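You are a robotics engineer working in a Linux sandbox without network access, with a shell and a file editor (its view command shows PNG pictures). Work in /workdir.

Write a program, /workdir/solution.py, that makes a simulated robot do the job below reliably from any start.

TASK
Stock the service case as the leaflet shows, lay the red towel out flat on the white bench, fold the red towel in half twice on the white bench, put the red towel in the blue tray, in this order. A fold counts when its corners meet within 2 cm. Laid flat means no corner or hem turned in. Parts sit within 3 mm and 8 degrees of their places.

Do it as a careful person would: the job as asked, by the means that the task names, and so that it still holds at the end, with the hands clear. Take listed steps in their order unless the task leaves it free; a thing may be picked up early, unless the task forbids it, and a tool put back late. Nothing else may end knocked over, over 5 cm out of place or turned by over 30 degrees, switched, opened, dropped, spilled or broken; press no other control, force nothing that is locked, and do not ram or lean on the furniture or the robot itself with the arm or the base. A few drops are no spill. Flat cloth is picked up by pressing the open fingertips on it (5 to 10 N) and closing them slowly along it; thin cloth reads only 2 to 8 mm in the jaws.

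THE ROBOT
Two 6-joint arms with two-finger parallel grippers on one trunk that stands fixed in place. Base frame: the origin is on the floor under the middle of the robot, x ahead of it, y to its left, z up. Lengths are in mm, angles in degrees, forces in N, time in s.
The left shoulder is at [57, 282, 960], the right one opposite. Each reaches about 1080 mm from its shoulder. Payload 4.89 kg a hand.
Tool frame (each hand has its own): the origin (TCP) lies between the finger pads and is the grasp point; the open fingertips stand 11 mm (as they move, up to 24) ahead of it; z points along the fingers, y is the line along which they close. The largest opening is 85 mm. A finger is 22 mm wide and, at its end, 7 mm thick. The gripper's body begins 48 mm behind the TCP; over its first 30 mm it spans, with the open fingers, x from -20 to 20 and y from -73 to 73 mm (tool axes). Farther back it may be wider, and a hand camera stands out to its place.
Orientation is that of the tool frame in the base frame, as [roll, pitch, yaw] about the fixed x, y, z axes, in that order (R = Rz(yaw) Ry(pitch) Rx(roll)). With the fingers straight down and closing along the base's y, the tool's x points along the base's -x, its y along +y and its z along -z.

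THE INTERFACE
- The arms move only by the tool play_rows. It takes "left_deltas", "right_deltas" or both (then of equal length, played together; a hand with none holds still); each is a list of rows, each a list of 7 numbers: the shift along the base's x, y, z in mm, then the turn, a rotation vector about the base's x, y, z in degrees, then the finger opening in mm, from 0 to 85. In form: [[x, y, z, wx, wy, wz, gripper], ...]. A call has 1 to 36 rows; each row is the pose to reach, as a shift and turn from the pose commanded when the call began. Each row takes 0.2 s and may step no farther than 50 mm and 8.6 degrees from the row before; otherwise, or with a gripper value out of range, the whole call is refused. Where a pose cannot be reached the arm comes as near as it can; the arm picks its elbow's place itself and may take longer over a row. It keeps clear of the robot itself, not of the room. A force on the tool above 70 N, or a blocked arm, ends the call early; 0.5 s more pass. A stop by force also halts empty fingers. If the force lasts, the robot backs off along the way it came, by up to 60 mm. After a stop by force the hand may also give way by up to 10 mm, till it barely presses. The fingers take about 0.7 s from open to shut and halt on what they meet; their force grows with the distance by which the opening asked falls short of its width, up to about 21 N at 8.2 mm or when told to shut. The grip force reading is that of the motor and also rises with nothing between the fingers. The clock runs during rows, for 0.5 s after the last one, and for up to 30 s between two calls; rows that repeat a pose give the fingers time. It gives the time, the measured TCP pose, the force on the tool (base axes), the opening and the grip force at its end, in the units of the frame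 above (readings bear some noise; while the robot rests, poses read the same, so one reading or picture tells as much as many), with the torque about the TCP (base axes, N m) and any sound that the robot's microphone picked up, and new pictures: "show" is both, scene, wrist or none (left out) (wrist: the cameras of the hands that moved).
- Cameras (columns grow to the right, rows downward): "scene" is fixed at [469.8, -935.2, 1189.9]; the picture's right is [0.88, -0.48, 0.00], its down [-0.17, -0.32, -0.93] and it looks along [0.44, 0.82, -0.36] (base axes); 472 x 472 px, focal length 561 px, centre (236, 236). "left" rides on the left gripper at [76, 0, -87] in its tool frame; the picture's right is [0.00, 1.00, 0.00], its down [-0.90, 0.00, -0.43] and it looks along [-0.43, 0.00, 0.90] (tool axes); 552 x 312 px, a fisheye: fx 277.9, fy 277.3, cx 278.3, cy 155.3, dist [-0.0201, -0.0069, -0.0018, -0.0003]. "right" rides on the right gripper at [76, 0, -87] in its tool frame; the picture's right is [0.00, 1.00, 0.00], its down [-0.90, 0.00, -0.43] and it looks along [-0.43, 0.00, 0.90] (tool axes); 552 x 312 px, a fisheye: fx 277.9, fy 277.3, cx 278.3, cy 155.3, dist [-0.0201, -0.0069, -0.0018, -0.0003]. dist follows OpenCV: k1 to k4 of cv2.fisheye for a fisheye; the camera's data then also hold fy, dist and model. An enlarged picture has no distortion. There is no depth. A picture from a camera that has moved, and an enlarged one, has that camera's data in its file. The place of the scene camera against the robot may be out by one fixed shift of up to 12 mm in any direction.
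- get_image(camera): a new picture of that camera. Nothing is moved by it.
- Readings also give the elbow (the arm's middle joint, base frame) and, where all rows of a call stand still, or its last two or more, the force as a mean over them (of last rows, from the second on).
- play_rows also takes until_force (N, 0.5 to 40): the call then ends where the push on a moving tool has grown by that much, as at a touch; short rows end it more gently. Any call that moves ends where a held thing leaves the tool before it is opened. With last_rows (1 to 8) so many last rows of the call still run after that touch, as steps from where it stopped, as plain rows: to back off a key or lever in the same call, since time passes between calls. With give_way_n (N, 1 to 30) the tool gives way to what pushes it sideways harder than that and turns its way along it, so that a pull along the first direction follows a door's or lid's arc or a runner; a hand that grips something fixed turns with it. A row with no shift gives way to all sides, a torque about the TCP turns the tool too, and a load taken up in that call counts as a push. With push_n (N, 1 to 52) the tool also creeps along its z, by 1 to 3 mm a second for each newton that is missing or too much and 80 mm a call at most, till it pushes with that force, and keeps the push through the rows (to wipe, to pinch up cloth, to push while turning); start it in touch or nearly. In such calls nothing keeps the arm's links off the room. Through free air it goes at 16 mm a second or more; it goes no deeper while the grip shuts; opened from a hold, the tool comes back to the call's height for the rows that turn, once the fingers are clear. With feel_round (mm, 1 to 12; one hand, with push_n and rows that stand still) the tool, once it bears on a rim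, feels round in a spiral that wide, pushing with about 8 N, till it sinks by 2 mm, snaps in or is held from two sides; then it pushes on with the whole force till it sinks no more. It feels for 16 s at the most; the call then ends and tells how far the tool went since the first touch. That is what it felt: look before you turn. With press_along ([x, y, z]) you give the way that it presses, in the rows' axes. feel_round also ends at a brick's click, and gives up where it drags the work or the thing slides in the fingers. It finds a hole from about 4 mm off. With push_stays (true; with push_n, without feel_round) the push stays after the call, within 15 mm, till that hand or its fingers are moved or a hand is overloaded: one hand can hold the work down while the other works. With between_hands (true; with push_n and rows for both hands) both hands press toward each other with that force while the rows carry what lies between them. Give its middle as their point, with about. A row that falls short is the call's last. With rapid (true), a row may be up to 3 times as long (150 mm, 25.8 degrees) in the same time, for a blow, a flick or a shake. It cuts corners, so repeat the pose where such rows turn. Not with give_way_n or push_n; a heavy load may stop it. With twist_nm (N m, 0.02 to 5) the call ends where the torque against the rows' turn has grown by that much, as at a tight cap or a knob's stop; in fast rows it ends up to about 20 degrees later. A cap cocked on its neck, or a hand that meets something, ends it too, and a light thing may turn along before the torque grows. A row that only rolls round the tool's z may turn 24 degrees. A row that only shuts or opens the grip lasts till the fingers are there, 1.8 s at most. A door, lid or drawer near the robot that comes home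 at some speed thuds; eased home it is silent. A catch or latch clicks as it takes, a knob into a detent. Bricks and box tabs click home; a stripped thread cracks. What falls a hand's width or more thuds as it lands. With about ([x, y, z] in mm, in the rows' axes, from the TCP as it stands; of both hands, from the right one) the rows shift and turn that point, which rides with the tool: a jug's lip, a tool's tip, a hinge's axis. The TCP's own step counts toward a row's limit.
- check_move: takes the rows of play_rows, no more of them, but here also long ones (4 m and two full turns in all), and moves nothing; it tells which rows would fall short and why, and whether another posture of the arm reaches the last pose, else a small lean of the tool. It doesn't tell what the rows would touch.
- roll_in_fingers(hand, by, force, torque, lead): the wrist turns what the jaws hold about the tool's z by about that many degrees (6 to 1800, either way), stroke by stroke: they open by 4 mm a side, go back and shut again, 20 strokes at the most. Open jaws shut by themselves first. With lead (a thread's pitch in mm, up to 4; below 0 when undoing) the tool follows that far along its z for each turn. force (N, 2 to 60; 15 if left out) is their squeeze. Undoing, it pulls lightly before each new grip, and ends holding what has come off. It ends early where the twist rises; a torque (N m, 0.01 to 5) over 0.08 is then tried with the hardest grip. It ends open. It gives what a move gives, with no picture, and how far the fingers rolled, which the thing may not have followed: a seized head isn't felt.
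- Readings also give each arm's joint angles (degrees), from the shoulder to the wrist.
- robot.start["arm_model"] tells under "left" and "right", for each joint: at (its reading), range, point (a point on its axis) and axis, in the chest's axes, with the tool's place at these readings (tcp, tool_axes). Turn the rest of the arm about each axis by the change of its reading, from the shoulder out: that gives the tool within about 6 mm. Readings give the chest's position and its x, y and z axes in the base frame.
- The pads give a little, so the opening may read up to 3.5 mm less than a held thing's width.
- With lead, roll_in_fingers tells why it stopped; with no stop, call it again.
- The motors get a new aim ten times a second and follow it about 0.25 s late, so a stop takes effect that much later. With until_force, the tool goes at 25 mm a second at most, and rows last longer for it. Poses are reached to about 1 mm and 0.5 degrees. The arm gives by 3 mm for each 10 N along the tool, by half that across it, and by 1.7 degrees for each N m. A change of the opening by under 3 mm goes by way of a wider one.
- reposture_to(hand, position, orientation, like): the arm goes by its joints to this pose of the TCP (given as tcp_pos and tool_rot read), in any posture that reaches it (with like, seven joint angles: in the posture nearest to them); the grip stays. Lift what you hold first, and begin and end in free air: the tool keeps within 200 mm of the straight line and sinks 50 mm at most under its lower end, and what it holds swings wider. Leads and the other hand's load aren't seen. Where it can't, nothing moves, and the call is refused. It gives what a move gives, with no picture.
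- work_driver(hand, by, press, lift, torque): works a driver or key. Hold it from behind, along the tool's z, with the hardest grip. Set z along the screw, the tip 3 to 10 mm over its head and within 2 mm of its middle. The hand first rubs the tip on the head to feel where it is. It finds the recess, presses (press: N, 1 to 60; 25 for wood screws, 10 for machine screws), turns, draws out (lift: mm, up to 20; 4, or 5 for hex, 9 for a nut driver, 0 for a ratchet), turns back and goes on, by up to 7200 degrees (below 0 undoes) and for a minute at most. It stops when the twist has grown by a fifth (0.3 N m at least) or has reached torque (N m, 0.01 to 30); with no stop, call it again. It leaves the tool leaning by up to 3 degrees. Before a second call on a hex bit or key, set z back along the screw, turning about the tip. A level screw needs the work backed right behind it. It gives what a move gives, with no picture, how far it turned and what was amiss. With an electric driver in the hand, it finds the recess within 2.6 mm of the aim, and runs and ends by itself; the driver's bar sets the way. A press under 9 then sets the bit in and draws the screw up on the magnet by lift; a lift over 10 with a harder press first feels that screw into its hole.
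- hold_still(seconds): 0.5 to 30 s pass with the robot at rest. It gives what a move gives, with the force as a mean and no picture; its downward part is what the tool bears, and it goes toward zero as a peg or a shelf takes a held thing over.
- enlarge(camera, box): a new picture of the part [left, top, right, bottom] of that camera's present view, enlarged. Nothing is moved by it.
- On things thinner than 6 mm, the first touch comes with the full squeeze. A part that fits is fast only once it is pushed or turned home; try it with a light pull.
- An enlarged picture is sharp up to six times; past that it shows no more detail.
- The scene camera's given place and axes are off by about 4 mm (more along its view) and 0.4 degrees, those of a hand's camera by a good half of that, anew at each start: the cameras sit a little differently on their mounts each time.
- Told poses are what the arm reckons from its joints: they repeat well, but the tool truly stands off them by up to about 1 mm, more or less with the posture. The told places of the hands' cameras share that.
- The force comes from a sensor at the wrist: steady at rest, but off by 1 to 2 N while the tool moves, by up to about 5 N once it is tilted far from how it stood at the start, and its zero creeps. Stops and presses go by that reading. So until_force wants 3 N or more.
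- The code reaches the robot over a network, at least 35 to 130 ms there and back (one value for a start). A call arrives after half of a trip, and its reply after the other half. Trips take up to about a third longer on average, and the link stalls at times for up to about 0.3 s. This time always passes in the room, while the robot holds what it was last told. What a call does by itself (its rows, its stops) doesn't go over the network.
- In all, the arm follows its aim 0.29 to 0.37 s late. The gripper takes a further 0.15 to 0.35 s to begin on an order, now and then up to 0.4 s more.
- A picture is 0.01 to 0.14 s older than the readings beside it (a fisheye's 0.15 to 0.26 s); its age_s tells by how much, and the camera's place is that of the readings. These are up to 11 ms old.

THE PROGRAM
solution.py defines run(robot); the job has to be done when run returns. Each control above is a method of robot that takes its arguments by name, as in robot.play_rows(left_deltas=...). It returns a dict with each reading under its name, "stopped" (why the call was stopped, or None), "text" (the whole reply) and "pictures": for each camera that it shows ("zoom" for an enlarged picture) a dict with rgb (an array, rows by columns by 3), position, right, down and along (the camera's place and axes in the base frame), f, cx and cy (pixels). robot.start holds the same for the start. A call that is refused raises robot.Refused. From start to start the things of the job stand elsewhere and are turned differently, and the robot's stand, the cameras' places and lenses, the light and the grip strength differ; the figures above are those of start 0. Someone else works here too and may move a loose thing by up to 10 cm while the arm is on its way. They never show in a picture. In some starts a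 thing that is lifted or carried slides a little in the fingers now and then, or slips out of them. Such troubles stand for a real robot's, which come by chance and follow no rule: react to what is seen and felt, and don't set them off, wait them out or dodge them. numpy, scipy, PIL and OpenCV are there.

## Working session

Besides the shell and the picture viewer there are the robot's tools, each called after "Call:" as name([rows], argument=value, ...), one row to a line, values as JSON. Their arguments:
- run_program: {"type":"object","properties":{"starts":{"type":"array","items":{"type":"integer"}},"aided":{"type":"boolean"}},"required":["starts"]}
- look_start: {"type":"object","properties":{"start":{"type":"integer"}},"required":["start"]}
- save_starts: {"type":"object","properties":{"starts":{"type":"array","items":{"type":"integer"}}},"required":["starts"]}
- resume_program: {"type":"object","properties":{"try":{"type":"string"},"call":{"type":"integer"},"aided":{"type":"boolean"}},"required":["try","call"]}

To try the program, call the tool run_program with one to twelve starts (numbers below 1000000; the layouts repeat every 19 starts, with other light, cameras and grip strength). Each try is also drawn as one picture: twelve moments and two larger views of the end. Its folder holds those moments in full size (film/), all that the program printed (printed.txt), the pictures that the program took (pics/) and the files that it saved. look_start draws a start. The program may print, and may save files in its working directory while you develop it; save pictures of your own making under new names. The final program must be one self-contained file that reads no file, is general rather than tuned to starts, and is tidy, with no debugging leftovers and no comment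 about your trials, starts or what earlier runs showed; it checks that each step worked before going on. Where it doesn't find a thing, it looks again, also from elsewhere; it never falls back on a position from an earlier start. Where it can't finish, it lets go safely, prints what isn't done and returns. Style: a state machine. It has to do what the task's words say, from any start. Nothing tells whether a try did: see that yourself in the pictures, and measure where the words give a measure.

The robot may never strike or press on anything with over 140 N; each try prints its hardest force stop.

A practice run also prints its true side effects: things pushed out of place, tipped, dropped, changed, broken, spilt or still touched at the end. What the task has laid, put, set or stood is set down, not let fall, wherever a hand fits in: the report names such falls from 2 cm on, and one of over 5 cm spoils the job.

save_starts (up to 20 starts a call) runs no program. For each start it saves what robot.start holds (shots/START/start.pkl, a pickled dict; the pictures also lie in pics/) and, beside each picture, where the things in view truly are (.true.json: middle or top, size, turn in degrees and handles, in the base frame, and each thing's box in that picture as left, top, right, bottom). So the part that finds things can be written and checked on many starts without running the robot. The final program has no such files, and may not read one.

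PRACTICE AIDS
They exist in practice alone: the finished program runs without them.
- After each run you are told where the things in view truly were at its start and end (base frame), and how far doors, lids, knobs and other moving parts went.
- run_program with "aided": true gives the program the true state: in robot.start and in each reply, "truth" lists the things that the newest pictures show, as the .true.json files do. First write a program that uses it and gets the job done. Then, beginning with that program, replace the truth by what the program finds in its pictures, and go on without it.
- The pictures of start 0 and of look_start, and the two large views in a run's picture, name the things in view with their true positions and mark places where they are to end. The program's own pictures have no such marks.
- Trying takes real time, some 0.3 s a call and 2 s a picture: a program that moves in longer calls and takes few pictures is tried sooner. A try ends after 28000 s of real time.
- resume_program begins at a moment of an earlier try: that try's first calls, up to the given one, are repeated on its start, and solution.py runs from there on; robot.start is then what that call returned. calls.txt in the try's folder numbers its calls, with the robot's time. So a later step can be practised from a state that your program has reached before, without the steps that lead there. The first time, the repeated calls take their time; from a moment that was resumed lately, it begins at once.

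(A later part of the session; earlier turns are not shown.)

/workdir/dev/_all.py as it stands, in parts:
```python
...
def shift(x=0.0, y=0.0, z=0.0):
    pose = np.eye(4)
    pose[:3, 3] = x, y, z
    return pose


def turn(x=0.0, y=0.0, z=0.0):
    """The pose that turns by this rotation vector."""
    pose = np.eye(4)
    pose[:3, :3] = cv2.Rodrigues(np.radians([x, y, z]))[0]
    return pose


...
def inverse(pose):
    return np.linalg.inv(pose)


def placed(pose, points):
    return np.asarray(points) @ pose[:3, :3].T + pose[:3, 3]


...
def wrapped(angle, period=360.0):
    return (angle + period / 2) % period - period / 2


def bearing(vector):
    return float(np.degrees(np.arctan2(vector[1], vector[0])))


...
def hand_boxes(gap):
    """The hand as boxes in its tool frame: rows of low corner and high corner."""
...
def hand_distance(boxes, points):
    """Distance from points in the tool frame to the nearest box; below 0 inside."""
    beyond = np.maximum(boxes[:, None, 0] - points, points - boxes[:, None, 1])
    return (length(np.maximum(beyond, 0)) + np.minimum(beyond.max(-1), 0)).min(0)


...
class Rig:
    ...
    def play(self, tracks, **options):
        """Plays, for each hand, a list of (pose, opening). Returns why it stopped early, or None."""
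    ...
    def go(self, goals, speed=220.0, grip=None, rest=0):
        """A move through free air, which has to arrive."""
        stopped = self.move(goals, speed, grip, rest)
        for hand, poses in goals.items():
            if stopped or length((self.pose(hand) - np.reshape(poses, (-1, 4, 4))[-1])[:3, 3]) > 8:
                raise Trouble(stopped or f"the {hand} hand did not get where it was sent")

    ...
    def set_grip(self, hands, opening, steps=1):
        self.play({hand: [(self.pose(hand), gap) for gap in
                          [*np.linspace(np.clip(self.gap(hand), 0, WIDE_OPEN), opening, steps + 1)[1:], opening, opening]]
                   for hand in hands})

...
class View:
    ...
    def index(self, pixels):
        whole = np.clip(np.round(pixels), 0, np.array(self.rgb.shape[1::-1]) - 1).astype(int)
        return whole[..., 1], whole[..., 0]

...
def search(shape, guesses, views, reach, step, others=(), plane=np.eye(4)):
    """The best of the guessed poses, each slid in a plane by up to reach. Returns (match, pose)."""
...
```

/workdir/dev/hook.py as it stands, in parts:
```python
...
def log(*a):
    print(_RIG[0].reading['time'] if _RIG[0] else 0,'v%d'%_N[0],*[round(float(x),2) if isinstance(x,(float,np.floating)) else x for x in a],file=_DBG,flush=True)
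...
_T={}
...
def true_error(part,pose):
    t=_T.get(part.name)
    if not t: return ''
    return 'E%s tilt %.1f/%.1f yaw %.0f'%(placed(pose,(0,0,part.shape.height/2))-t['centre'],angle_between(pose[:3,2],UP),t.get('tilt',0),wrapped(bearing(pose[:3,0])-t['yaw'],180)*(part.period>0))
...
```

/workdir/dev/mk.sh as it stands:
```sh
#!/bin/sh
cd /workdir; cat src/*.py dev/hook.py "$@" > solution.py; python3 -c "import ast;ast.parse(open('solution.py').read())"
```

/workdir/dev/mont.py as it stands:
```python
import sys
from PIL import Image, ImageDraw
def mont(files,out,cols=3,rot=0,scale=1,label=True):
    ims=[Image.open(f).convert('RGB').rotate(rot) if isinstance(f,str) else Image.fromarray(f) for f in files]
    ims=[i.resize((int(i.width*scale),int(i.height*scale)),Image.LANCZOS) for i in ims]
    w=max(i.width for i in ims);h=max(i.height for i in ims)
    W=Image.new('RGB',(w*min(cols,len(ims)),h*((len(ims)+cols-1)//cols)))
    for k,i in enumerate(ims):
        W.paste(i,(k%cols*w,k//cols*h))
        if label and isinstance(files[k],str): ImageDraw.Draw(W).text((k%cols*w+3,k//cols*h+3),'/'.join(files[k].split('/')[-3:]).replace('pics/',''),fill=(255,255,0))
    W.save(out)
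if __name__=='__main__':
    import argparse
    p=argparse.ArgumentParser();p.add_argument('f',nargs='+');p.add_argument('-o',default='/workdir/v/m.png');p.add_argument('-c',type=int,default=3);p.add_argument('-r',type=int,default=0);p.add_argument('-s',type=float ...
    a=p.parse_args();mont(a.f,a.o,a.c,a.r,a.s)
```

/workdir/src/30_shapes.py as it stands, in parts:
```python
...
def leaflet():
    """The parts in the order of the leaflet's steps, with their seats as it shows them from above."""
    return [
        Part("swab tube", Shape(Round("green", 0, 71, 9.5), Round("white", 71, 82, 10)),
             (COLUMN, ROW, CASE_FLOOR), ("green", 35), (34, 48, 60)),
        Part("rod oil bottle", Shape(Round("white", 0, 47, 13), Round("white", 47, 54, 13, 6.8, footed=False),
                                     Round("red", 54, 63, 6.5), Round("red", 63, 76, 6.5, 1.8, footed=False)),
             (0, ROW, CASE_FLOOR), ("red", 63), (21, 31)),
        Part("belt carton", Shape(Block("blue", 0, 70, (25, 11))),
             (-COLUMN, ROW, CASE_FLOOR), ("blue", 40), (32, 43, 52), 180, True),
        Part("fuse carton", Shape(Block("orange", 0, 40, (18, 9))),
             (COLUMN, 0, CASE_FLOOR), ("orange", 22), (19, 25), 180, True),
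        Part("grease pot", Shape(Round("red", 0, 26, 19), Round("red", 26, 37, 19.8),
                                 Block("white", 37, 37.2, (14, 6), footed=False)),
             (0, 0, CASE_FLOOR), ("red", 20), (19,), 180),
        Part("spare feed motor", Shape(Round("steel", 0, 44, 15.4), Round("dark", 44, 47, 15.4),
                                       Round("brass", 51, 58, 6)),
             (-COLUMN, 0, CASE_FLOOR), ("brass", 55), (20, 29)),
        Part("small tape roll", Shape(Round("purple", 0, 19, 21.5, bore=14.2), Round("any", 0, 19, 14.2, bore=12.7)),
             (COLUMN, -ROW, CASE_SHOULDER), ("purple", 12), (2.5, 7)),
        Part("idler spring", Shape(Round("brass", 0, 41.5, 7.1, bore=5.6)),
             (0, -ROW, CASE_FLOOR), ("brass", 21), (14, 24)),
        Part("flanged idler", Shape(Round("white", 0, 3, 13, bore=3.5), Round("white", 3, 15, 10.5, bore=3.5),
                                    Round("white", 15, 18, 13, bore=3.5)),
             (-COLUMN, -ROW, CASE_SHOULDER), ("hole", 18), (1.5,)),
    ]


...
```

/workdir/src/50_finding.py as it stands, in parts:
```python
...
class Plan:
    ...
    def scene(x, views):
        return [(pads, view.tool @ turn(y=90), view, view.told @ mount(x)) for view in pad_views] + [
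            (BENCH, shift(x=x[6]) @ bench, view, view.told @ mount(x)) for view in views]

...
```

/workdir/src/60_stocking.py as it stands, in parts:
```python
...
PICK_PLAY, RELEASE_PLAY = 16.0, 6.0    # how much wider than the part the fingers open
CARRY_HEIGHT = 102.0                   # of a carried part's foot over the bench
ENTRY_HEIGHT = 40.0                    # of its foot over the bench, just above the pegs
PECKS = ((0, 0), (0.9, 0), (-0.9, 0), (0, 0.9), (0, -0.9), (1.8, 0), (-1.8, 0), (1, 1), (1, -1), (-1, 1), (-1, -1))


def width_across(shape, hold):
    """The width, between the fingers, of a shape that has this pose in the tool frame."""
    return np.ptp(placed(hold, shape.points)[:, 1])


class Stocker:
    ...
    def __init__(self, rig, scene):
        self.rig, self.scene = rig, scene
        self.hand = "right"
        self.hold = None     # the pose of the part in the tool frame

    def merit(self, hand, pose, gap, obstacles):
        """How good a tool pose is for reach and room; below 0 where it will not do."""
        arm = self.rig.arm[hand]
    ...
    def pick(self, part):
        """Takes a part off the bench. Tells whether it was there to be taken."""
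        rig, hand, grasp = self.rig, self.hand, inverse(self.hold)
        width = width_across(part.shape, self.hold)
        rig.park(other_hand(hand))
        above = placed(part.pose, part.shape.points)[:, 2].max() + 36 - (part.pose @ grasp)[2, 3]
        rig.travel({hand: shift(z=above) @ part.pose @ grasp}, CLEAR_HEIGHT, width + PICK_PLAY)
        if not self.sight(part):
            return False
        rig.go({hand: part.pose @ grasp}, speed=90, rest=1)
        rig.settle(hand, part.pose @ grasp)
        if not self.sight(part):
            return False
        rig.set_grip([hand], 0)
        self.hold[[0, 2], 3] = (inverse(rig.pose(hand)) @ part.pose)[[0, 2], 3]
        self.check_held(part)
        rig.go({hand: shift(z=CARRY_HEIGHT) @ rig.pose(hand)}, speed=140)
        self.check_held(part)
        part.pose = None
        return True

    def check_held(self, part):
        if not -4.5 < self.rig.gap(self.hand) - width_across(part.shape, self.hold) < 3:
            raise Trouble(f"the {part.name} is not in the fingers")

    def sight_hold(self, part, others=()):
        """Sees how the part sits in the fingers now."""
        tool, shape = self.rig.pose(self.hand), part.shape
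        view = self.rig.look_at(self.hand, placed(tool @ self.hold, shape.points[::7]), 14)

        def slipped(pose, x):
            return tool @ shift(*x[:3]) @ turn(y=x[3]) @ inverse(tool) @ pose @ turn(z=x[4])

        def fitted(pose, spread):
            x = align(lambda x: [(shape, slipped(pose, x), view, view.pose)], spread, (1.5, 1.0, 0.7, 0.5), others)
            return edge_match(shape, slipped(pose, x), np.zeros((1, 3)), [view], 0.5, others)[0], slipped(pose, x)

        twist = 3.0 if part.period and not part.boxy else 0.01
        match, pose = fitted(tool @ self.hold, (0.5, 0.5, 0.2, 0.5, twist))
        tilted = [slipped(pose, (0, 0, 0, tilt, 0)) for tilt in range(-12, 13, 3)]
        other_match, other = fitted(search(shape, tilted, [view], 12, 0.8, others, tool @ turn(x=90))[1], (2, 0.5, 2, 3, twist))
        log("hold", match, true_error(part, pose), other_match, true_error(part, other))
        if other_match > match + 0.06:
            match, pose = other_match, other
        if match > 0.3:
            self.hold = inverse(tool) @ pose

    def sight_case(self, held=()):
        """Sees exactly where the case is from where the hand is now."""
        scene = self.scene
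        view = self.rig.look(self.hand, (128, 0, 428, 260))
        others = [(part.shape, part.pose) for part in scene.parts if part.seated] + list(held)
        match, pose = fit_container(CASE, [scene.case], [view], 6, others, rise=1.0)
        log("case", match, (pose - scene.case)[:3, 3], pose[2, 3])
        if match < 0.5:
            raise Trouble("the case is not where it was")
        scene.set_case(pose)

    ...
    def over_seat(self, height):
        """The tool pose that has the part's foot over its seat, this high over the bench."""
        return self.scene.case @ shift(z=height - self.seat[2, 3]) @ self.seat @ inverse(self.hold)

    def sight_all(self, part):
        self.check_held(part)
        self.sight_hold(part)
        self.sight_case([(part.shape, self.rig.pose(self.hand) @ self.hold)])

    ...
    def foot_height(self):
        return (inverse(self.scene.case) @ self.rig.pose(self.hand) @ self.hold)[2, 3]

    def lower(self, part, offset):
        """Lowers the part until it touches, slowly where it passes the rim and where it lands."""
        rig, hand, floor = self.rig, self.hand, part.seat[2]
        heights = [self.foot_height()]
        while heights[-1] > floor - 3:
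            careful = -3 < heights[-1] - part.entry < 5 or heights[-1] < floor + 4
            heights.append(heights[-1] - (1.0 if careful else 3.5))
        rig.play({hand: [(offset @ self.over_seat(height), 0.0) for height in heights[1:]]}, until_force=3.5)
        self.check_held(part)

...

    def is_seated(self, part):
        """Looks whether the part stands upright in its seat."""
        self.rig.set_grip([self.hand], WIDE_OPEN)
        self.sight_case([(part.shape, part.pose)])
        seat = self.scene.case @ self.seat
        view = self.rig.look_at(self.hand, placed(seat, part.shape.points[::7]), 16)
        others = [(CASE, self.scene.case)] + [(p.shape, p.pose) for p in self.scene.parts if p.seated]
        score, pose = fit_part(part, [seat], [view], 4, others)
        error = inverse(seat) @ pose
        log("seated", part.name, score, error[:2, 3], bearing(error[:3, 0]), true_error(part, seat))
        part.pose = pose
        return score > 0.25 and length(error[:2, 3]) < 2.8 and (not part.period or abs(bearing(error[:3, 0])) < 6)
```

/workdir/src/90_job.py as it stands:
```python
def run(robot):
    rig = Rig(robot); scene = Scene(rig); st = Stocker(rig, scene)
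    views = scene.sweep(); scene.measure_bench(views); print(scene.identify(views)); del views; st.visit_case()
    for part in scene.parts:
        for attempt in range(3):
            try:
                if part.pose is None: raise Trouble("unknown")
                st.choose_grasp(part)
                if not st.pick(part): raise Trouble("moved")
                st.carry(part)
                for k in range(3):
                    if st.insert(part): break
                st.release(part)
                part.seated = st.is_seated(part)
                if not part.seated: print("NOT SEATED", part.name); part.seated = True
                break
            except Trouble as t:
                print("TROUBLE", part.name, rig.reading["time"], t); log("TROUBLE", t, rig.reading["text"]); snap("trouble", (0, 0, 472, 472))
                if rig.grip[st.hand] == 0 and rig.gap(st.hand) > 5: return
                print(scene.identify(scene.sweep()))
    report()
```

```bash
cd /workdir && python3 dev/show.py 027_start37 41,42,43,44 0.7 4; cat dev/show.py; ls -la runs/027_start37/pics | head -5
```

```text
from lib import *
d=glob.glob('runs/'+sys.argv[1]+'*')[0]; ns=[int(a) for a in sys.argv[2].split(',')]; sc=float(sys.argv[3]) if len(sys.argv)>3 else .7; c=int(sys.argv[4]) if len(sys.argv)>4 else 4
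ims=[]
for v in loadrun(d,lambda m:m['n'] in ns):
    im=draw(v,[],sc); n=int(552*sc)+1; im=np.ascontiguousarray(np.pad(im,((0,n-im.shape[0]),(0,n-im.shape[1]),(0,0)))); cv2.putText(im,'%d %s'%(v.n,v.m['by'][0]),(3,14),0,.5,(255,255,0),1); ims.append(im)
c=min(c,len(ims)); ims+=[0*ims[0]]*(-len(ims)%c)
Image.fromarray(np.vstack([np.hstack(ims[i:i+c]) for i in range(0,len(ims),c)])).save('v/m.png')
total 51292
drwxr-xr-x 2 agent agent  12288 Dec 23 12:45 .
drwxr-xr-x 4 agent agent   4096 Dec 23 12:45 ..
-rw-r--r-- 1 agent agent    272 Jan  1  1970 000_left.json
-rw-r--r-- 1 agent agent 217940 Jan  1  1970 000_left.png
```

View /workdir/v/m.png

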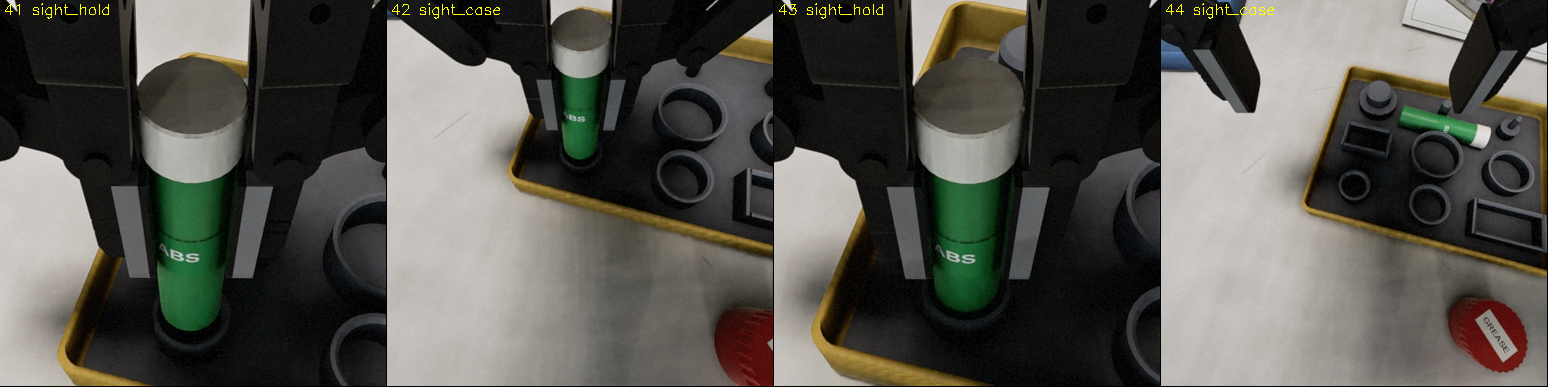

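```bash
cd /workdir && cat > solution.py <<'E'
import numpy as np
def run(robot):
    def rep(r):
        z=robot.enlarge(camera='right',box=[168,0,388,220])
        t=[t for t in z.get('truth',[]) if t['name']=='swab tube']
        print(r['time'],r['right_tcp_pos'],r['right_finger_gap'],r['right_force'],t and (t[0]['centre'],t[0].get('tilt')))
    rep(robot.start)
    rep(robot.play_rows(right_deltas=[[0,0,0,0,0,0,26]]*3))
    for k in range(5): rep(robot.play_rows(right_deltas=[[0,0,18.4,0,0,0,26]]))
E
```

```text
(no output)
```

Call:
resume_program(try="027_start37", call=66, aided=true)

```text
start 37: the program ran to its end; ended at 91 s after 13 calls; force stops 0; side effects: kit swabs is still touched; picture: runs/028_start37/film.png
truly, at the start (base frame, mm): service case middle [896.0, -84.0, 756.0], turned 91.0 degrees; belt carton middle [864.0, -272.0, 775.0], turned -15.0 degrees; rod oil bottle middle [962.0, -305.0, 778.0], turned -171.0 degrees; swab tube middle [769.0, -190.0, 781.0], turned -91.0 degrees; spare feed motor middle [775.0, -353.0, 769.0], turned 47.0 degrees; grease pot middle [771.0, -136.0, 758.0], turned -134.0 degrees; fuse carton middle [763.0, -261.0, 760.0], turned -62.0 degrees; flanged idler middle [652.0, -115.0, 749.0], turned 36.0 degrees; idler spring middle [670.0, -16.0, 761.0], turned 138.0 degrees; small tape roll middle [691.0, -220.0, 749.0], turned -59.0 degrees; red towel middle [749.0, 323.0, 762.0], its own corners [[725.0, 361.0, 741.0], [669.0, 236.0, 741.0], [712.0, 235.0, 773.0], [846.0, 418.0, 741.0]], 27% lying open; white bench top [945.0, 50.0, 740.0], turned -90.0 degrees; blue tray top [1003.0, 287.0, 744.0], turned -76.0 degrees; spring stand middle [655.0, -375.0, 749.0], turned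 0.0 degrees
truly, at the end (base frame, mm): service case middle [896.0, -84.0, 756.0], turned 91.0 degrees; belt carton middle [864.0, -272.0, 775.0], turned -15.0 degrees; rod oil bottle middle [962.0, -305.0, 778.0], turned -171.0 degrees; swab tube middle [849.0, -25.0, 879.0], turned -120.0 degrees; spare feed motor middle [775.0, -353.0, 769.0], turned 47.0 degrees; grease pot middle [771.0, -136.0, 758.0], turned -134.0 degrees; fuse carton middle [763.0, -261.0, 760.0], turned -62.0 degrees; flanged idler middle [652.0, -115.0, 749.0], turned 36.0 degrees; idler spring middle [670.0, -16.0, 761.0], turned 138.0 degrees; small tape roll middle [691.0, -220.0, 749.0], turned -59.0 degrees; red towel middle [749.0, 323.0, 762.0], its own corners [[725.0, 361.0, 741.0], [669.0, 236.0, 741.0], [712.0, 235.0, 773.0], [846.0, 418.0, 741.0]], 27% lying open; white bench top [945.0, 50.0, 740.0], turned -90.0 degrees; blue tray top [1003.0, 287.0, 744.0], turned -76.0 degrees; case leaflet middle [1142.0, -237.0, 873.0], turned -95.0 degrees; blue tray middle [1003.0, 287.0, 755.0], turned -76.0 degrees; spring stand middle [655.0, -375.0, 749.0], turned 0.0 degrees
84.5 [849.3, -20.9, 801.6] 18.9 [-0.3, 0.2, 0.5] ([849.0, -21.0, 786.0], 1)
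86.4 [849.1, -20.8, 801.3] 26.5 [-0.1, 0.5, -0.7] ([849.0, -23.0, 787.0], 3)
87.4 [849.0, -21.1, 819.7] 26.5 [-0.3, 0.4, -0.6] ([849.0, -25.0, 805.0], 1)
88.4 [849.0, -20.8, 838.7] 26.5 [-0.4, 0.3, -0.3] ([849.0, -25.0, 824.0], 1)
89.4 [849.0, -21.1, 856.7] 26.5 [-0.6, 0.1, -0.5] ([849.0, -25.0, 842.0], 1)
90.3 [848.8, -20.9, 874.7] 26.5 [-0.5, 0.7, -0.6] ([849.0, -25.0, 860.0], 1)
91.4 [848.9, -20.8, 893.4] 26.5 [-0.2, 0.3, -0.7] ([849.0, -25.0, 879.0], 1)
```

```bash
cd /workdir && ls runs/028_start37/pics | grep zoom.png | head; python3 dev/mont.py $(ls runs/028_start37/pics/*zoom.png | head -3) -c 3 -s 0.9
```

```text
076_zoom.png
077_zoom.png
079_zoom.png
081_zoom.png
083_zoom.png
085_zoom.png
088_zoom.png
090_zoom.png
```

View /workdir/v/m.png

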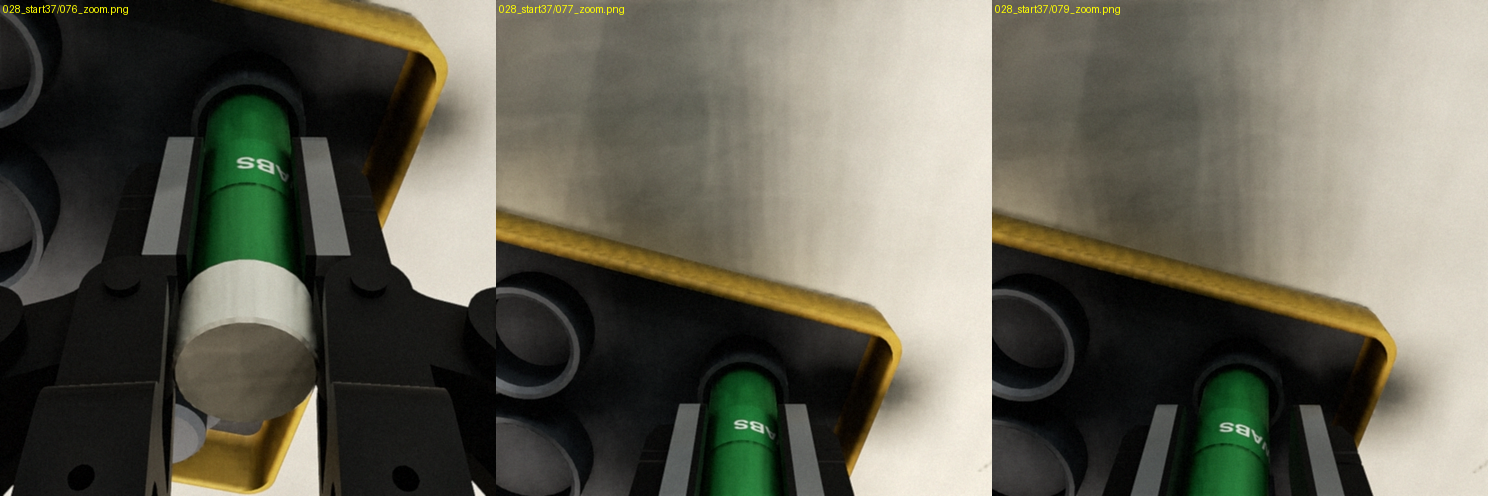

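```bash
cd /workdir && cat > solution.py <<'E'
import numpy as np
def run(robot):
    def rep(r):
        z=robot.enlarge(camera='right',box=[208,130,348,290])
        t=[t for t in z.get('truth',[]) if t['name']=='swab tube']
        print(r['time'],r['right_tcp_pos'],r['right_finger_gap'],r['right_force'],t and (t[0]['centre'],t[0].get('tilt')))
    rep(robot.play_rows(right_deltas=[[0,0,0,0,0,0,26]]*3))
    rep(robot.hold_still(seconds=3))
    rep(robot.hold_still(seconds=10))
    for g in (29,32,36): rep(robot.play_rows(right_deltas=[[0,0,0,0,0,0,g]]*3))
    for k in range(2): rep(robot.play_rows(right_deltas=[[0,0,30,0,0,0,36]]))
E
```

```text
(no output)
```

Call:
resume_program(try="027_start37", call=66, aided=true)

```text
start 37: the program ran to its end; ended at 108 s after 16 calls; force stops 0; side effects: kit swabs is still touched; picture: runs/029_start37/film.png
truly, at the start (base frame, mm): service case middle [896.0, -84.0, 756.0], turned 91.0 degrees; belt carton middle [864.0, -272.0, 775.0], turned -15.0 degrees; rod oil bottle middle [962.0, -305.0, 778.0], turned -171.0 degrees; swab tube middle [769.0, -190.0, 781.0], turned -91.0 degrees; spare feed motor middle [775.0, -353.0, 769.0], turned 47.0 degrees; grease pot middle [771.0, -136.0, 758.0], turned -134.0 degrees; fuse carton middle [763.0, -261.0, 760.0], turned -62.0 degrees; flanged idler middle [652.0, -115.0, 749.0], turned 36.0 degrees; idler spring middle [670.0, -16.0, 761.0], turned 138.0 degrees; small tape roll middle [691.0, -220.0, 749.0], turned -59.0 degrees; red towel middle [749.0, 323.0, 762.0], its own corners [[725.0, 361.0, 741.0], [669.0, 236.0, 741.0], [712.0, 235.0, 773.0], [846.0, 418.0, 741.0]], 27% lying open; white bench top [945.0, 50.0, 740.0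], turned -90.0 degrees; blue tray top [1003.0, 287.0, 744.0], turned -76.0 degrees; spring stand middle [655.0, -375.0, 749.0], turned 0.0 degrees
truly, at the end (base frame, mm): service case middle [896.0, -84.0, 756.0], turned 91.0 degrees; belt carton middle [864.0, -272.0, 775.0], turned -15.0 degrees; rod oil bottle middle [962.0, -305.0, 778.0], turned -171.0 degrees; swab tube middle [846.0, -13.0, 848.0], turned -120.0 degrees; spare feed motor middle [775.0, -353.0, 769.0], turned 47.0 degrees; grease pot middle [771.0, -136.0, 758.0], turned -134.0 degrees; fuse carton middle [763.0, -261.0, 760.0], turned -62.0 degrees; flanged idler middle [652.0, -115.0, 749.0], turned 36.0 degrees; idler spring middle [670.0, -16.0, 761.0], turned 138.0 degrees; small tape roll middle [691.0, -220.0, 749.0], turned -59.0 degrees; red towel middle [749.0, 323.0, 762.0], its own corners [[725.0, 361.0, 741.0], [669.0, 236.0, 741.0], [712.0, 235.0, 773.0], [846.0, 418.0, 741.0]], 27% lying open; white bench top [945.0, 50.0, 740.0], turned -90.0 degrees; blue tray top [1003.0, 287.0, 744.0], turned -76.0 degrees; case leaflet middle [1142.0, -237.0, 873.0], turned -95.0 degrees; blue tray middle [1003.0, 287.0, 755.0], turned -76.0 degrees; spring stand middle [655.0, -375.0, 749.0], turned 0.0 degrees
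86.3 [849.3, -20.7, 801.6] 26.5 [-0.3, 0.5, -0.5] ([848.0, -19.0, 787.0], 3)
89.9 [849.3, -20.7, 801.6] 26.5 [-0.2, 0.5, -0.2] ([848.0, -19.0, 787.0], 3)
100.5 [849.3, -20.7, 801.6] 26.5 [-0.5, 0.6, -0.4] ([848.0, -19.0, 787.0], 3)
102.7 [849.3, -20.7, 801.5] 29.6 [-0.6, 0.5, -0.5] ([848.0, -18.0, 788.0], 5)
104.7 [849.2, -20.7, 801.5] 32.3 [-0.5, 0.5, -0.4] ([848.0, -17.0, 788.0], 6)
106.1 [849.2, -20.7, 801.4] 36.3 [-0.6, 0.4, -0.5] ([847.0, -16.0, 789.0], 8)
107.1 [849.0, -20.9, 831.1] 36.3 [-0.5, 0.1, -0.5] ([846.0, -12.0, 817.0], 1)
108.1 [848.7, -21.0, 861.4] 36.3 [-0.2, 0.4, -0.3] ([846.0, -13.0, 848.0], 1)
```

```bash
cd /workdir && for s in 21 37 24 30; do echo == $s; sed -n '/grasp idler spring/,/seated idler spring/p' runs/027_start$s/log.txt | grep -v push | cut -c1-130 | head -14; done
```

```text
== 21
282.8 v100 grasp idler spring right 0 14 9.48 6.91
287.2 v101 sight 0.49 [-1.6 -0.5] E[-1.5 -0.2  1. ] tilt 0.0/0.0 yaw -0
292.3 v102 sight 0.45 [0.  0.1] E[-1.4 -0.1  1. ] tilt 0.0/0.0 yaw -0
298.1 v103 hold 0.69 E[-1.6  0.9  1.2] tilt 0.4/0.0 yaw -0 0.81 E[ 6.8  0.7 -8.7] tilt 3.1/0.0 yaw -0
298.1 v104 case 0.86 [-0.1  0.1  0. ] 741.22
300.5 v105 hold 0.81 E[ 6.5  1.3 -9.5] tilt 0.2/3.0 yaw -0 0.85 E[ 5.1  1.2 -8.1] tilt 0.4/3.0 yaw -0
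300.5 v106 case 0.89 [ 0.3  0.  -0.2] 741.03
305.1 v106 peck (0, 0) 18.06 [0.2 5.6]
306.2 v106 again 18.0
306.2 v107 hold 0.81 E[ 6.6  0.3 -9.2] tilt 0.2/3.0 yaw -0 0.83 E[ 6.7  0.2 -9.3] tilt 0.2/3.0 yaw -0
312.4 v108 case 0.88 [-0.2 -0.   0.3] 741.32
312.4 v109 seated idler spring 0.0 [ 5.1 -2.1] -3.0 E[104.2  10.8  20.1] tilt 0.0/90.0 yaw 0
== 37
277.9 v100 grasp idler spring right 16 24 9.48 7.61
283.1 v101 sight 0.49 [ 0.3 -0.4] E[-0.5  0.4 -1.2] tilt 0.0/0.0 yaw 0
284.6 v102 sight 0.47 [1.1 0. ] E[ 0.6  0.4 -1.2] tilt 0.0/0.0 yaw 0
290.8 v103 hold 0.8 E[ 0.5  0.5 -1.1] tilt 0.3/1.0 yaw 0 0.88 E[ 3.5  1.5 -2.4] tilt 6.8/1.0 yaw 0
290.8 v104 case 0.81 [-0.5  0.3 -0.2] 738.89
293.4 v105 hold 0.85 E[ 3.8  0.9 -3.2] tilt 0.4/7.0 yaw 0 0.85 E[ 4.7  1.1 -4. ] tilt 0.3/7.0 yaw 0
293.4 v106 case 0.78 [ 0.2 -0.3  0.1] 738.98
297.1 v106 peck (0, 0) 26.8 [5.4 1.9]
302.4 v106 peck (0.9, 0) 26.7 [11.7 -5.1]
307.7 v106 peck (-0.9, 0) 27.08 [-10.1   2.3]
312.5 v106 peck (0, 0.9) 26.6 [-1.8  9.3]
317.8 v106 peck (0, -0.9) 26.71 [-0.3 -6.8]
322.6 v106 peck (1.8, 0) 26.71 [22.4 -4.1]
327.7 v106 peck (-1.8, 0) 26.72 [-19.2  -0.2]
== 24
496.7 v131 grasp idler spring right 0 14 9.45 6.61
503.5 v132 sight 0.63 [-1.3 -1.8] E[ 0.1 -0.4  0.4] tilt 0.0/0.0 yaw -0
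509.0 v133 sight 0.55 [0.1 0.1] E[ 0.1 -0.3  0.4] tilt 0.0/0.0 yaw -0
515.0 v134 hold 0.79 E[-0.6 -0.2  0.3] tilt 0.3/0.0 yaw -0 0.82 E[-2.2  1.2  1.6] tilt 5.7/0.0 yaw -0
515.0 v135 case 0.82 [-0.6  0.7  0.6] 741.17
517.9 v136 hold 0.7 E[-0.7  0.3  0.4] tilt 0.3/0.0 yaw -0 0.74 E[ 2.4 -2.5 -1.9] tilt 9.1/0.0 yaw -0
517.9 v137 case 0.81 [-0.4  0.2 -0. ] 741.13
522.2 v137 peck (0, 0) 25.97 [5.1 7. ]
530.3 v137 peck (0.9, 0) -0.33 [ 4.4 -2.9]
530.3 v138 hold 0.61 E[-0.1  0.7  0.6] tilt 0.3/1.0 yaw -0 0.62 E[ 1.8 -1.1 -1.1] tilt 2.8/1.0 yaw -0
537.0 v139 case 0.85 [-0.6  0.  -0.1] 741.02
537.0 v140 seated idler spring 0.4 [-0.1 -0.7] -2.99 E[-0.8  1.3  0.8] tilt 0.0/0.0 yaw -0
== 30
304.4 v100 grasp idler spring right 0 14 9.47 6.94
309.6 v101 sight 0.51 [2.2 0.4] E[ 0.2  0.1 -1.5] tilt 0.0/0.0 yaw 0
315.1 v102 sight 0.5 [ 0.5 -0.1] E[ 0.7  0.  -1.5] tilt 0.0/0.0 yaw 0
321.4 v103 hold 0.78 E[ 1.3  0.1 -1.7] tilt 0.4/1.0 yaw 0 0.89 E[-0.7  0.5  0.5] tilt 5.9/1.0 yaw 0
321.4 v104 case 0.89 [-0.1 -0.6  0.1] 738.81
324.3 v105 hold 0.89 E[-1.2 -0.2  0.7] tilt 0.4/6.0 yaw 0 0.88 E[-1.1 -0.3  0.5] tilt 0.5/6.0 yaw 0
324.3 v106 case 0.93 [0.2 0.  0.5] 739.31
327.8 v106 peck (0, 0) 30.06 [-2.2  2.9]
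332.8 v106 peck (0.9, 0) 28.28 [15.3  0.1]
338.0 v106 peck (-0.9, 0) 28.67 [-1.7 -1.1]
344.4 v106 peck (0, 0.9) 12.28 [-6.8 -0.7]
345.5 v106 again 13.79
345.5 v107 hold 0.83 E[-1.2 -0.1  0.9] tilt 0.5/6.0 yaw 0 0.85 E[ 4.6 -1.  -8.5] tilt 6.6/6.0 yaw 0
352.3 v108 case 0.85 [-2.1 -0.3 -0.9] 738.42
```

```bash
cd /workdir && cat > solution.py <<'E'
import numpy as np
def run(robot):
    def rep(r):
        z=robot.enlarge(camera='right',box=[208,130,348,290])
        t=[t for t in z.get('truth',[]) if t['name']=='swab tube']
        print(r['time'],r['right_tcp_pos'],r['right_finger_gap'],r['right_force'],t and (t[0]['centre'],t[0].get('tilt')))
    rep(robot.play_rows(right_deltas=[[0,0,0,0,0,0,26]]*3))
    rep(robot.play_rows(right_deltas=[[0,0,-2,0,0,0,26],[0,0,-4,0,0,0,26]]))
    for k in range(2): rep(robot.play_rows(right_deltas=[[0,0,10,0,0,0,26]]))
E
```

```text
(no output)
```

Call:
resume_program(try="027_start37", call=66, aided=true)

```text
start 37: the program ran to its end; ended at 90 s after 8 calls; force stops 0; side effects: none; picture: runs/030_start37/film.png
truly, at the start (base frame, mm): service case middle [896.0, -84.0, 756.0], turned 91.0 degrees; belt carton middle [864.0, -272.0, 775.0], turned -15.0 degrees; rod oil bottle middle [962.0, -305.0, 778.0], turned -171.0 degrees; swab tube middle [769.0, -190.0, 781.0], turned -91.0 degrees; spare feed motor middle [775.0, -353.0, 769.0], turned 47.0 degrees; grease pot middle [771.0, -136.0, 758.0], turned -134.0 degrees; fuse carton middle [763.0, -261.0, 760.0], turned -62.0 degrees; flanged idler middle [652.0, -115.0, 749.0], turned 36.0 degrees; idler spring middle [670.0, -16.0, 761.0], turned 138.0 degrees; small tape roll middle [691.0, -220.0, 749.0], turned -59.0 degrees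; red towel middle [749.0, 323.0, 762.0], its own corners [[725.0, 361.0, 741.0], [669.0, 236.0, 741.0], [712.0, 235.0, 773.0], [846.0, 418.0, 741.0]], 27% lying open; white bench top [945.0, 50.0, 740.0], turned -90.0 degrees; blue tray top [1003.0, 287.0, 744.0], turned -76.0 degrees; spring stand middle [655.0, -375.0, 749.0], turned 0.0 degrees
truly, at the end (base frame, mm): service case middle [896.0, -84.0, 756.0], turned 91.0 degrees; belt carton middle [864.0, -272.0, 775.0], turned -15.0 degrees; rod oil bottle middle [962.0, -305.0, 778.0], turned -171.0 degrees; swab tube middle [847.0, -21.0, 786.0], turned -120.0 degrees; spare feed motor middle [775.0, -353.0, 769.0], turned 47.0 degrees; grease pot middle [771.0, -136.0, 758.0], turned -134.0 degrees; fuse carton middle [763.0, -261.0, 760.0], turned -62.0 degrees; flanged idler middle [652.0, -115.0, 749.0], turned 36.0 degrees; idler spring middle [670.0, -16.0, 761.0], turned 138.0 degrees; small tape roll middle [691.0, -220.0, 749.0], turned -59.0 degrees; red towel middle [749.0, 323.0, 762.0], its own corners [[725.0, 361.0, 741.0], [669.0, 236.0, 741.0], [712.0, 235.0, 773.0], [846.0, 418.0, 741.0]], 27% lying open; white bench top [945.0, 50.0, 740.0], turned -90.0 degrees; blue tray top [1003.0, 287.0, 744.0], turned -76.0 degrees; blue tray middle [1003.0, 287.0, 755.0], turned -76.0 degrees; case leaflet middle [1142.0, -237.0, 873.0], turned -95.0 degrees; spring stand middle [655.0, -375.0, 749.0], turned 0.0 degrees
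86.3 [849.3, -20.7, 801.6] 26.5 [-0.2, 0.3, -0.3] ([848.0, -19.0, 787.0], 3)
87.5 [849.3, -20.9, 798.1] 26.5 [-0.2, 0.6, 0.3] ([847.0, -21.0, 786.0], 0)
88.5 [849.3, -21.0, 807.8] 26.5 [-0.3, 0.6, -0.8] ([847.0, -21.0, 786.0], 0)
89.5 [849.2, -20.9, 817.4] 26.5 [0.1, 0.0, -0.9] ([847.0, -21.0, 786.0], 0)
```

```bash
cd /workdir && python3 - <<'E'
import re
p='src/30_shapes.py'; s=open(p).read()
s=s.replace('("green", 35), (34, 48, 60))','("green", 35), (28, 57))').replace('("brass", 55), (20, 29))','("brass", 55), (20, 32))')
open(p,'w').write(s)
p='src/60_stocking.py'; s=open(p).read()
s=s.replace('''PECKS = ((0, 0), (0.9, 0), (-0.9, 0), (0, 0.9), (0, -0.9), (1.8, 0), (-1.8, 0), (1, 1), (1, -1), (-1, 1), (-1, -1))
''','''# Where a part is tried round its seat: away from the camera, which is the less certain way, and across.
PECKS = sorted(((0.6 + 1.1 * (i + j / 2), 0.95 * j) for i in range(-4, 5) for j in range(-2, 3)),
               key=lambda peck: np.hypot(peck[0] - 0.7, 1.3 * peck[1]))[:21]
''')
s=s.replace('''        self.check_held(part)
        rig.go({hand: shift(z=CARRY_HEIGHT) @ rig.pose(hand)}, speed=140)''','''        self.check_held(part)
        self.hold_match = 0.0
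        self.sight_hold(part)
        rig.go({hand: shift(z=CARRY_HEIGHT) @ rig.pose(hand)}, speed=140)''')
a=s.index('        tilted = [slipped'); b=s.index('    def sight_case')
s=s[:a]+'''        log("hold", match, true_error(part, pose), true_hold(part, tool))
        if match < 0.72 * self.hold_match:
            tilted = [slipped(pose, (0, 0, 0, tilt, 0)) for tilt in range(-12, 13, 3)]
            other = fitted(search(shape, tilted, [view], 12, 0.8, others, tool @ turn(x=90))[1], (2, 0.5, 2, 3, twist))
            log("SLID", other[0], true_error(part, other[1]))
            if other[0] > match + 0.15:
                match, pose = other
        self.hold_match = self.hold_match or match
        if match > 0.3:
            self.hold = inverse(tool) @ pose

'''+s[b:]
a=s.index('    def lower(self'); b=s.index('    def is_seated')
s=s[:a]+'''    def lower(self, part, floor):
        """Lowers the part until it touches, slowly where it passes the rim and where it lands."""
        rig, hand = self.rig, self.hand
        heights = [self.foot_height()]
        while heights[-1] > floor - 3:
            careful = -3 < heights[-1] - part.entry < 5 or heights[-1] < floor + 4
            heights.append(heights[-1] - (1.0 if careful else 3.5))
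        rig.play({hand: [(shift(z=height - heights[0]) @ rig.pose(hand), 0.0) for height in heights]}, until_force=3.5)
        self.check_held(part)

    def ease_in(self, part):
        """Lowers the part, pressing lightly for as long as that gets it deeper. Tells whether it is down."""
        rig, floor = self.rig, part.seat[2]
        for _ in range(5):
            self.lower(part, floor)
            caught = self.foot_height()
            log("  down", caught - floor)
            if caught < floor + 2.5:
                break
            rig.play({self.hand: [(rig.pose(self.hand), 0.0)] * 5}, push_n=3)
            log("  push", self.foot_height() - floor)
            if self.foot_height() > caught - 1.5:
                break
        return self.foot_height() < floor + 4

    def insert(self, part):
        """Lowers the held part into its seat, trying a little aside where it catches. Tells whether it is down."""
        rig, hand = self.rig, self.hand
        rig.go({hand: [shift(z=max(ENTRY_HEIGHT - self.foot_height(), 0)) @ rig.pose(hand),
                       self.over_seat(max(self.foot_height(), ENTRY_HEIGHT)), self.over_seat(part.entry + 7)]}, 90, rest=1)
        facing = turn(z=bearing(-rig.pose(hand)[:3, 0]))
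        for count, aside in enumerate(PECKS):
            if count % 7 == 0:
                self.sight_all(part)
                log("aim", part.name, true_aim(part, rig.pose(hand) @ self.hold, self.scene.case, facing))
            goal = shift(*placed(facing, (*aside, 0))) @ self.over_seat(part.entry + 4)
            rig.go({hand: goal}, speed=40, rest=1)
            log("peck", np.array(aside), placed(inverse(facing), (rig.pose(hand) - self.over_seat(0))[:3, 3])[:2])
            if self.ease_in(part):
                log("  in", placed(inverse(facing), (rig.pose(hand) - self.over_seat(0))[:3, 3])[:2])
                return True
            rig.go({hand: shift(z=part.entry + 5 - self.foot_height()) @ rig.pose(hand)}, speed=40)
        return False

    def release(self, part):
        """Opens the fingers, dips them so that no rim of the part hangs on a pad, and lifts them clear."""
        rig, hand, gap = self.rig, self.hand, width_across(part.shape, self.hold) + RELEASE_PLAY
        tool = rig.pose(hand)
        part.pose = tool @ self.hold
        obstacles = placed(inverse(tool), self.scene.obstacles(part.pose[:3, 3], part))
        dip = np.clip(hand_distance(hand_boxes(gap), obstacles).min(initial=0.0 + 6) - 2, 0, 4)
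        rig.set_grip([hand], gap)
        rig.go({hand: shift(z=-dip) @ tool}, speed=10)
        rig.go({hand: shift(z=CARRY_HEIGHT - 10) @ tool}, speed=110, rest=1)

'''+s[b:]
s=s.replace('''        self.hold = None     # the pose of the part in the tool frame
''','''        self.hold = None        # the pose of the part in the tool frame
        self.hold_match = 0.0   # how well that pose fitted the picture when the part was taken
        self.seat = None        # the pose in the case that the part is taken to
''')
open(p,'w').write(s)
p='src/90_job.py'; s=open(p).read()
s=s.replace("for k in range(3):","for k in range(1):")
open(p,'w').write(s)
E
cat >> dev/hook.py <<'E'
def true_hold(part,tool):
    t=_T.get(part.name)
    return 'H%s'%placed(inverse(tool),t['centre']) if t else ''
def true_aim(part,pose,case,facing):
    t,c=_T.get(part.name),_T.get('service case')
    if not t or not c: return ''
    yaw=bearing(case[:3,0]); yaw+=wrapped(c['yaw']-yaw,90)
    seat=placed(shift(*c['centre'])@turn(z=yaw),part.seat)-placed(case,part.seat)
    mid=t['centre']-placed(pose,(0,0,part.shape.height/2))
    return '%.2f %.2f %.2f %.2f'%(*placed(inverse(facing),seat)[:2],*placed(inverse(facing),mid)[:2])
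E
dev/mk.sh
```

```text
(no output)
```

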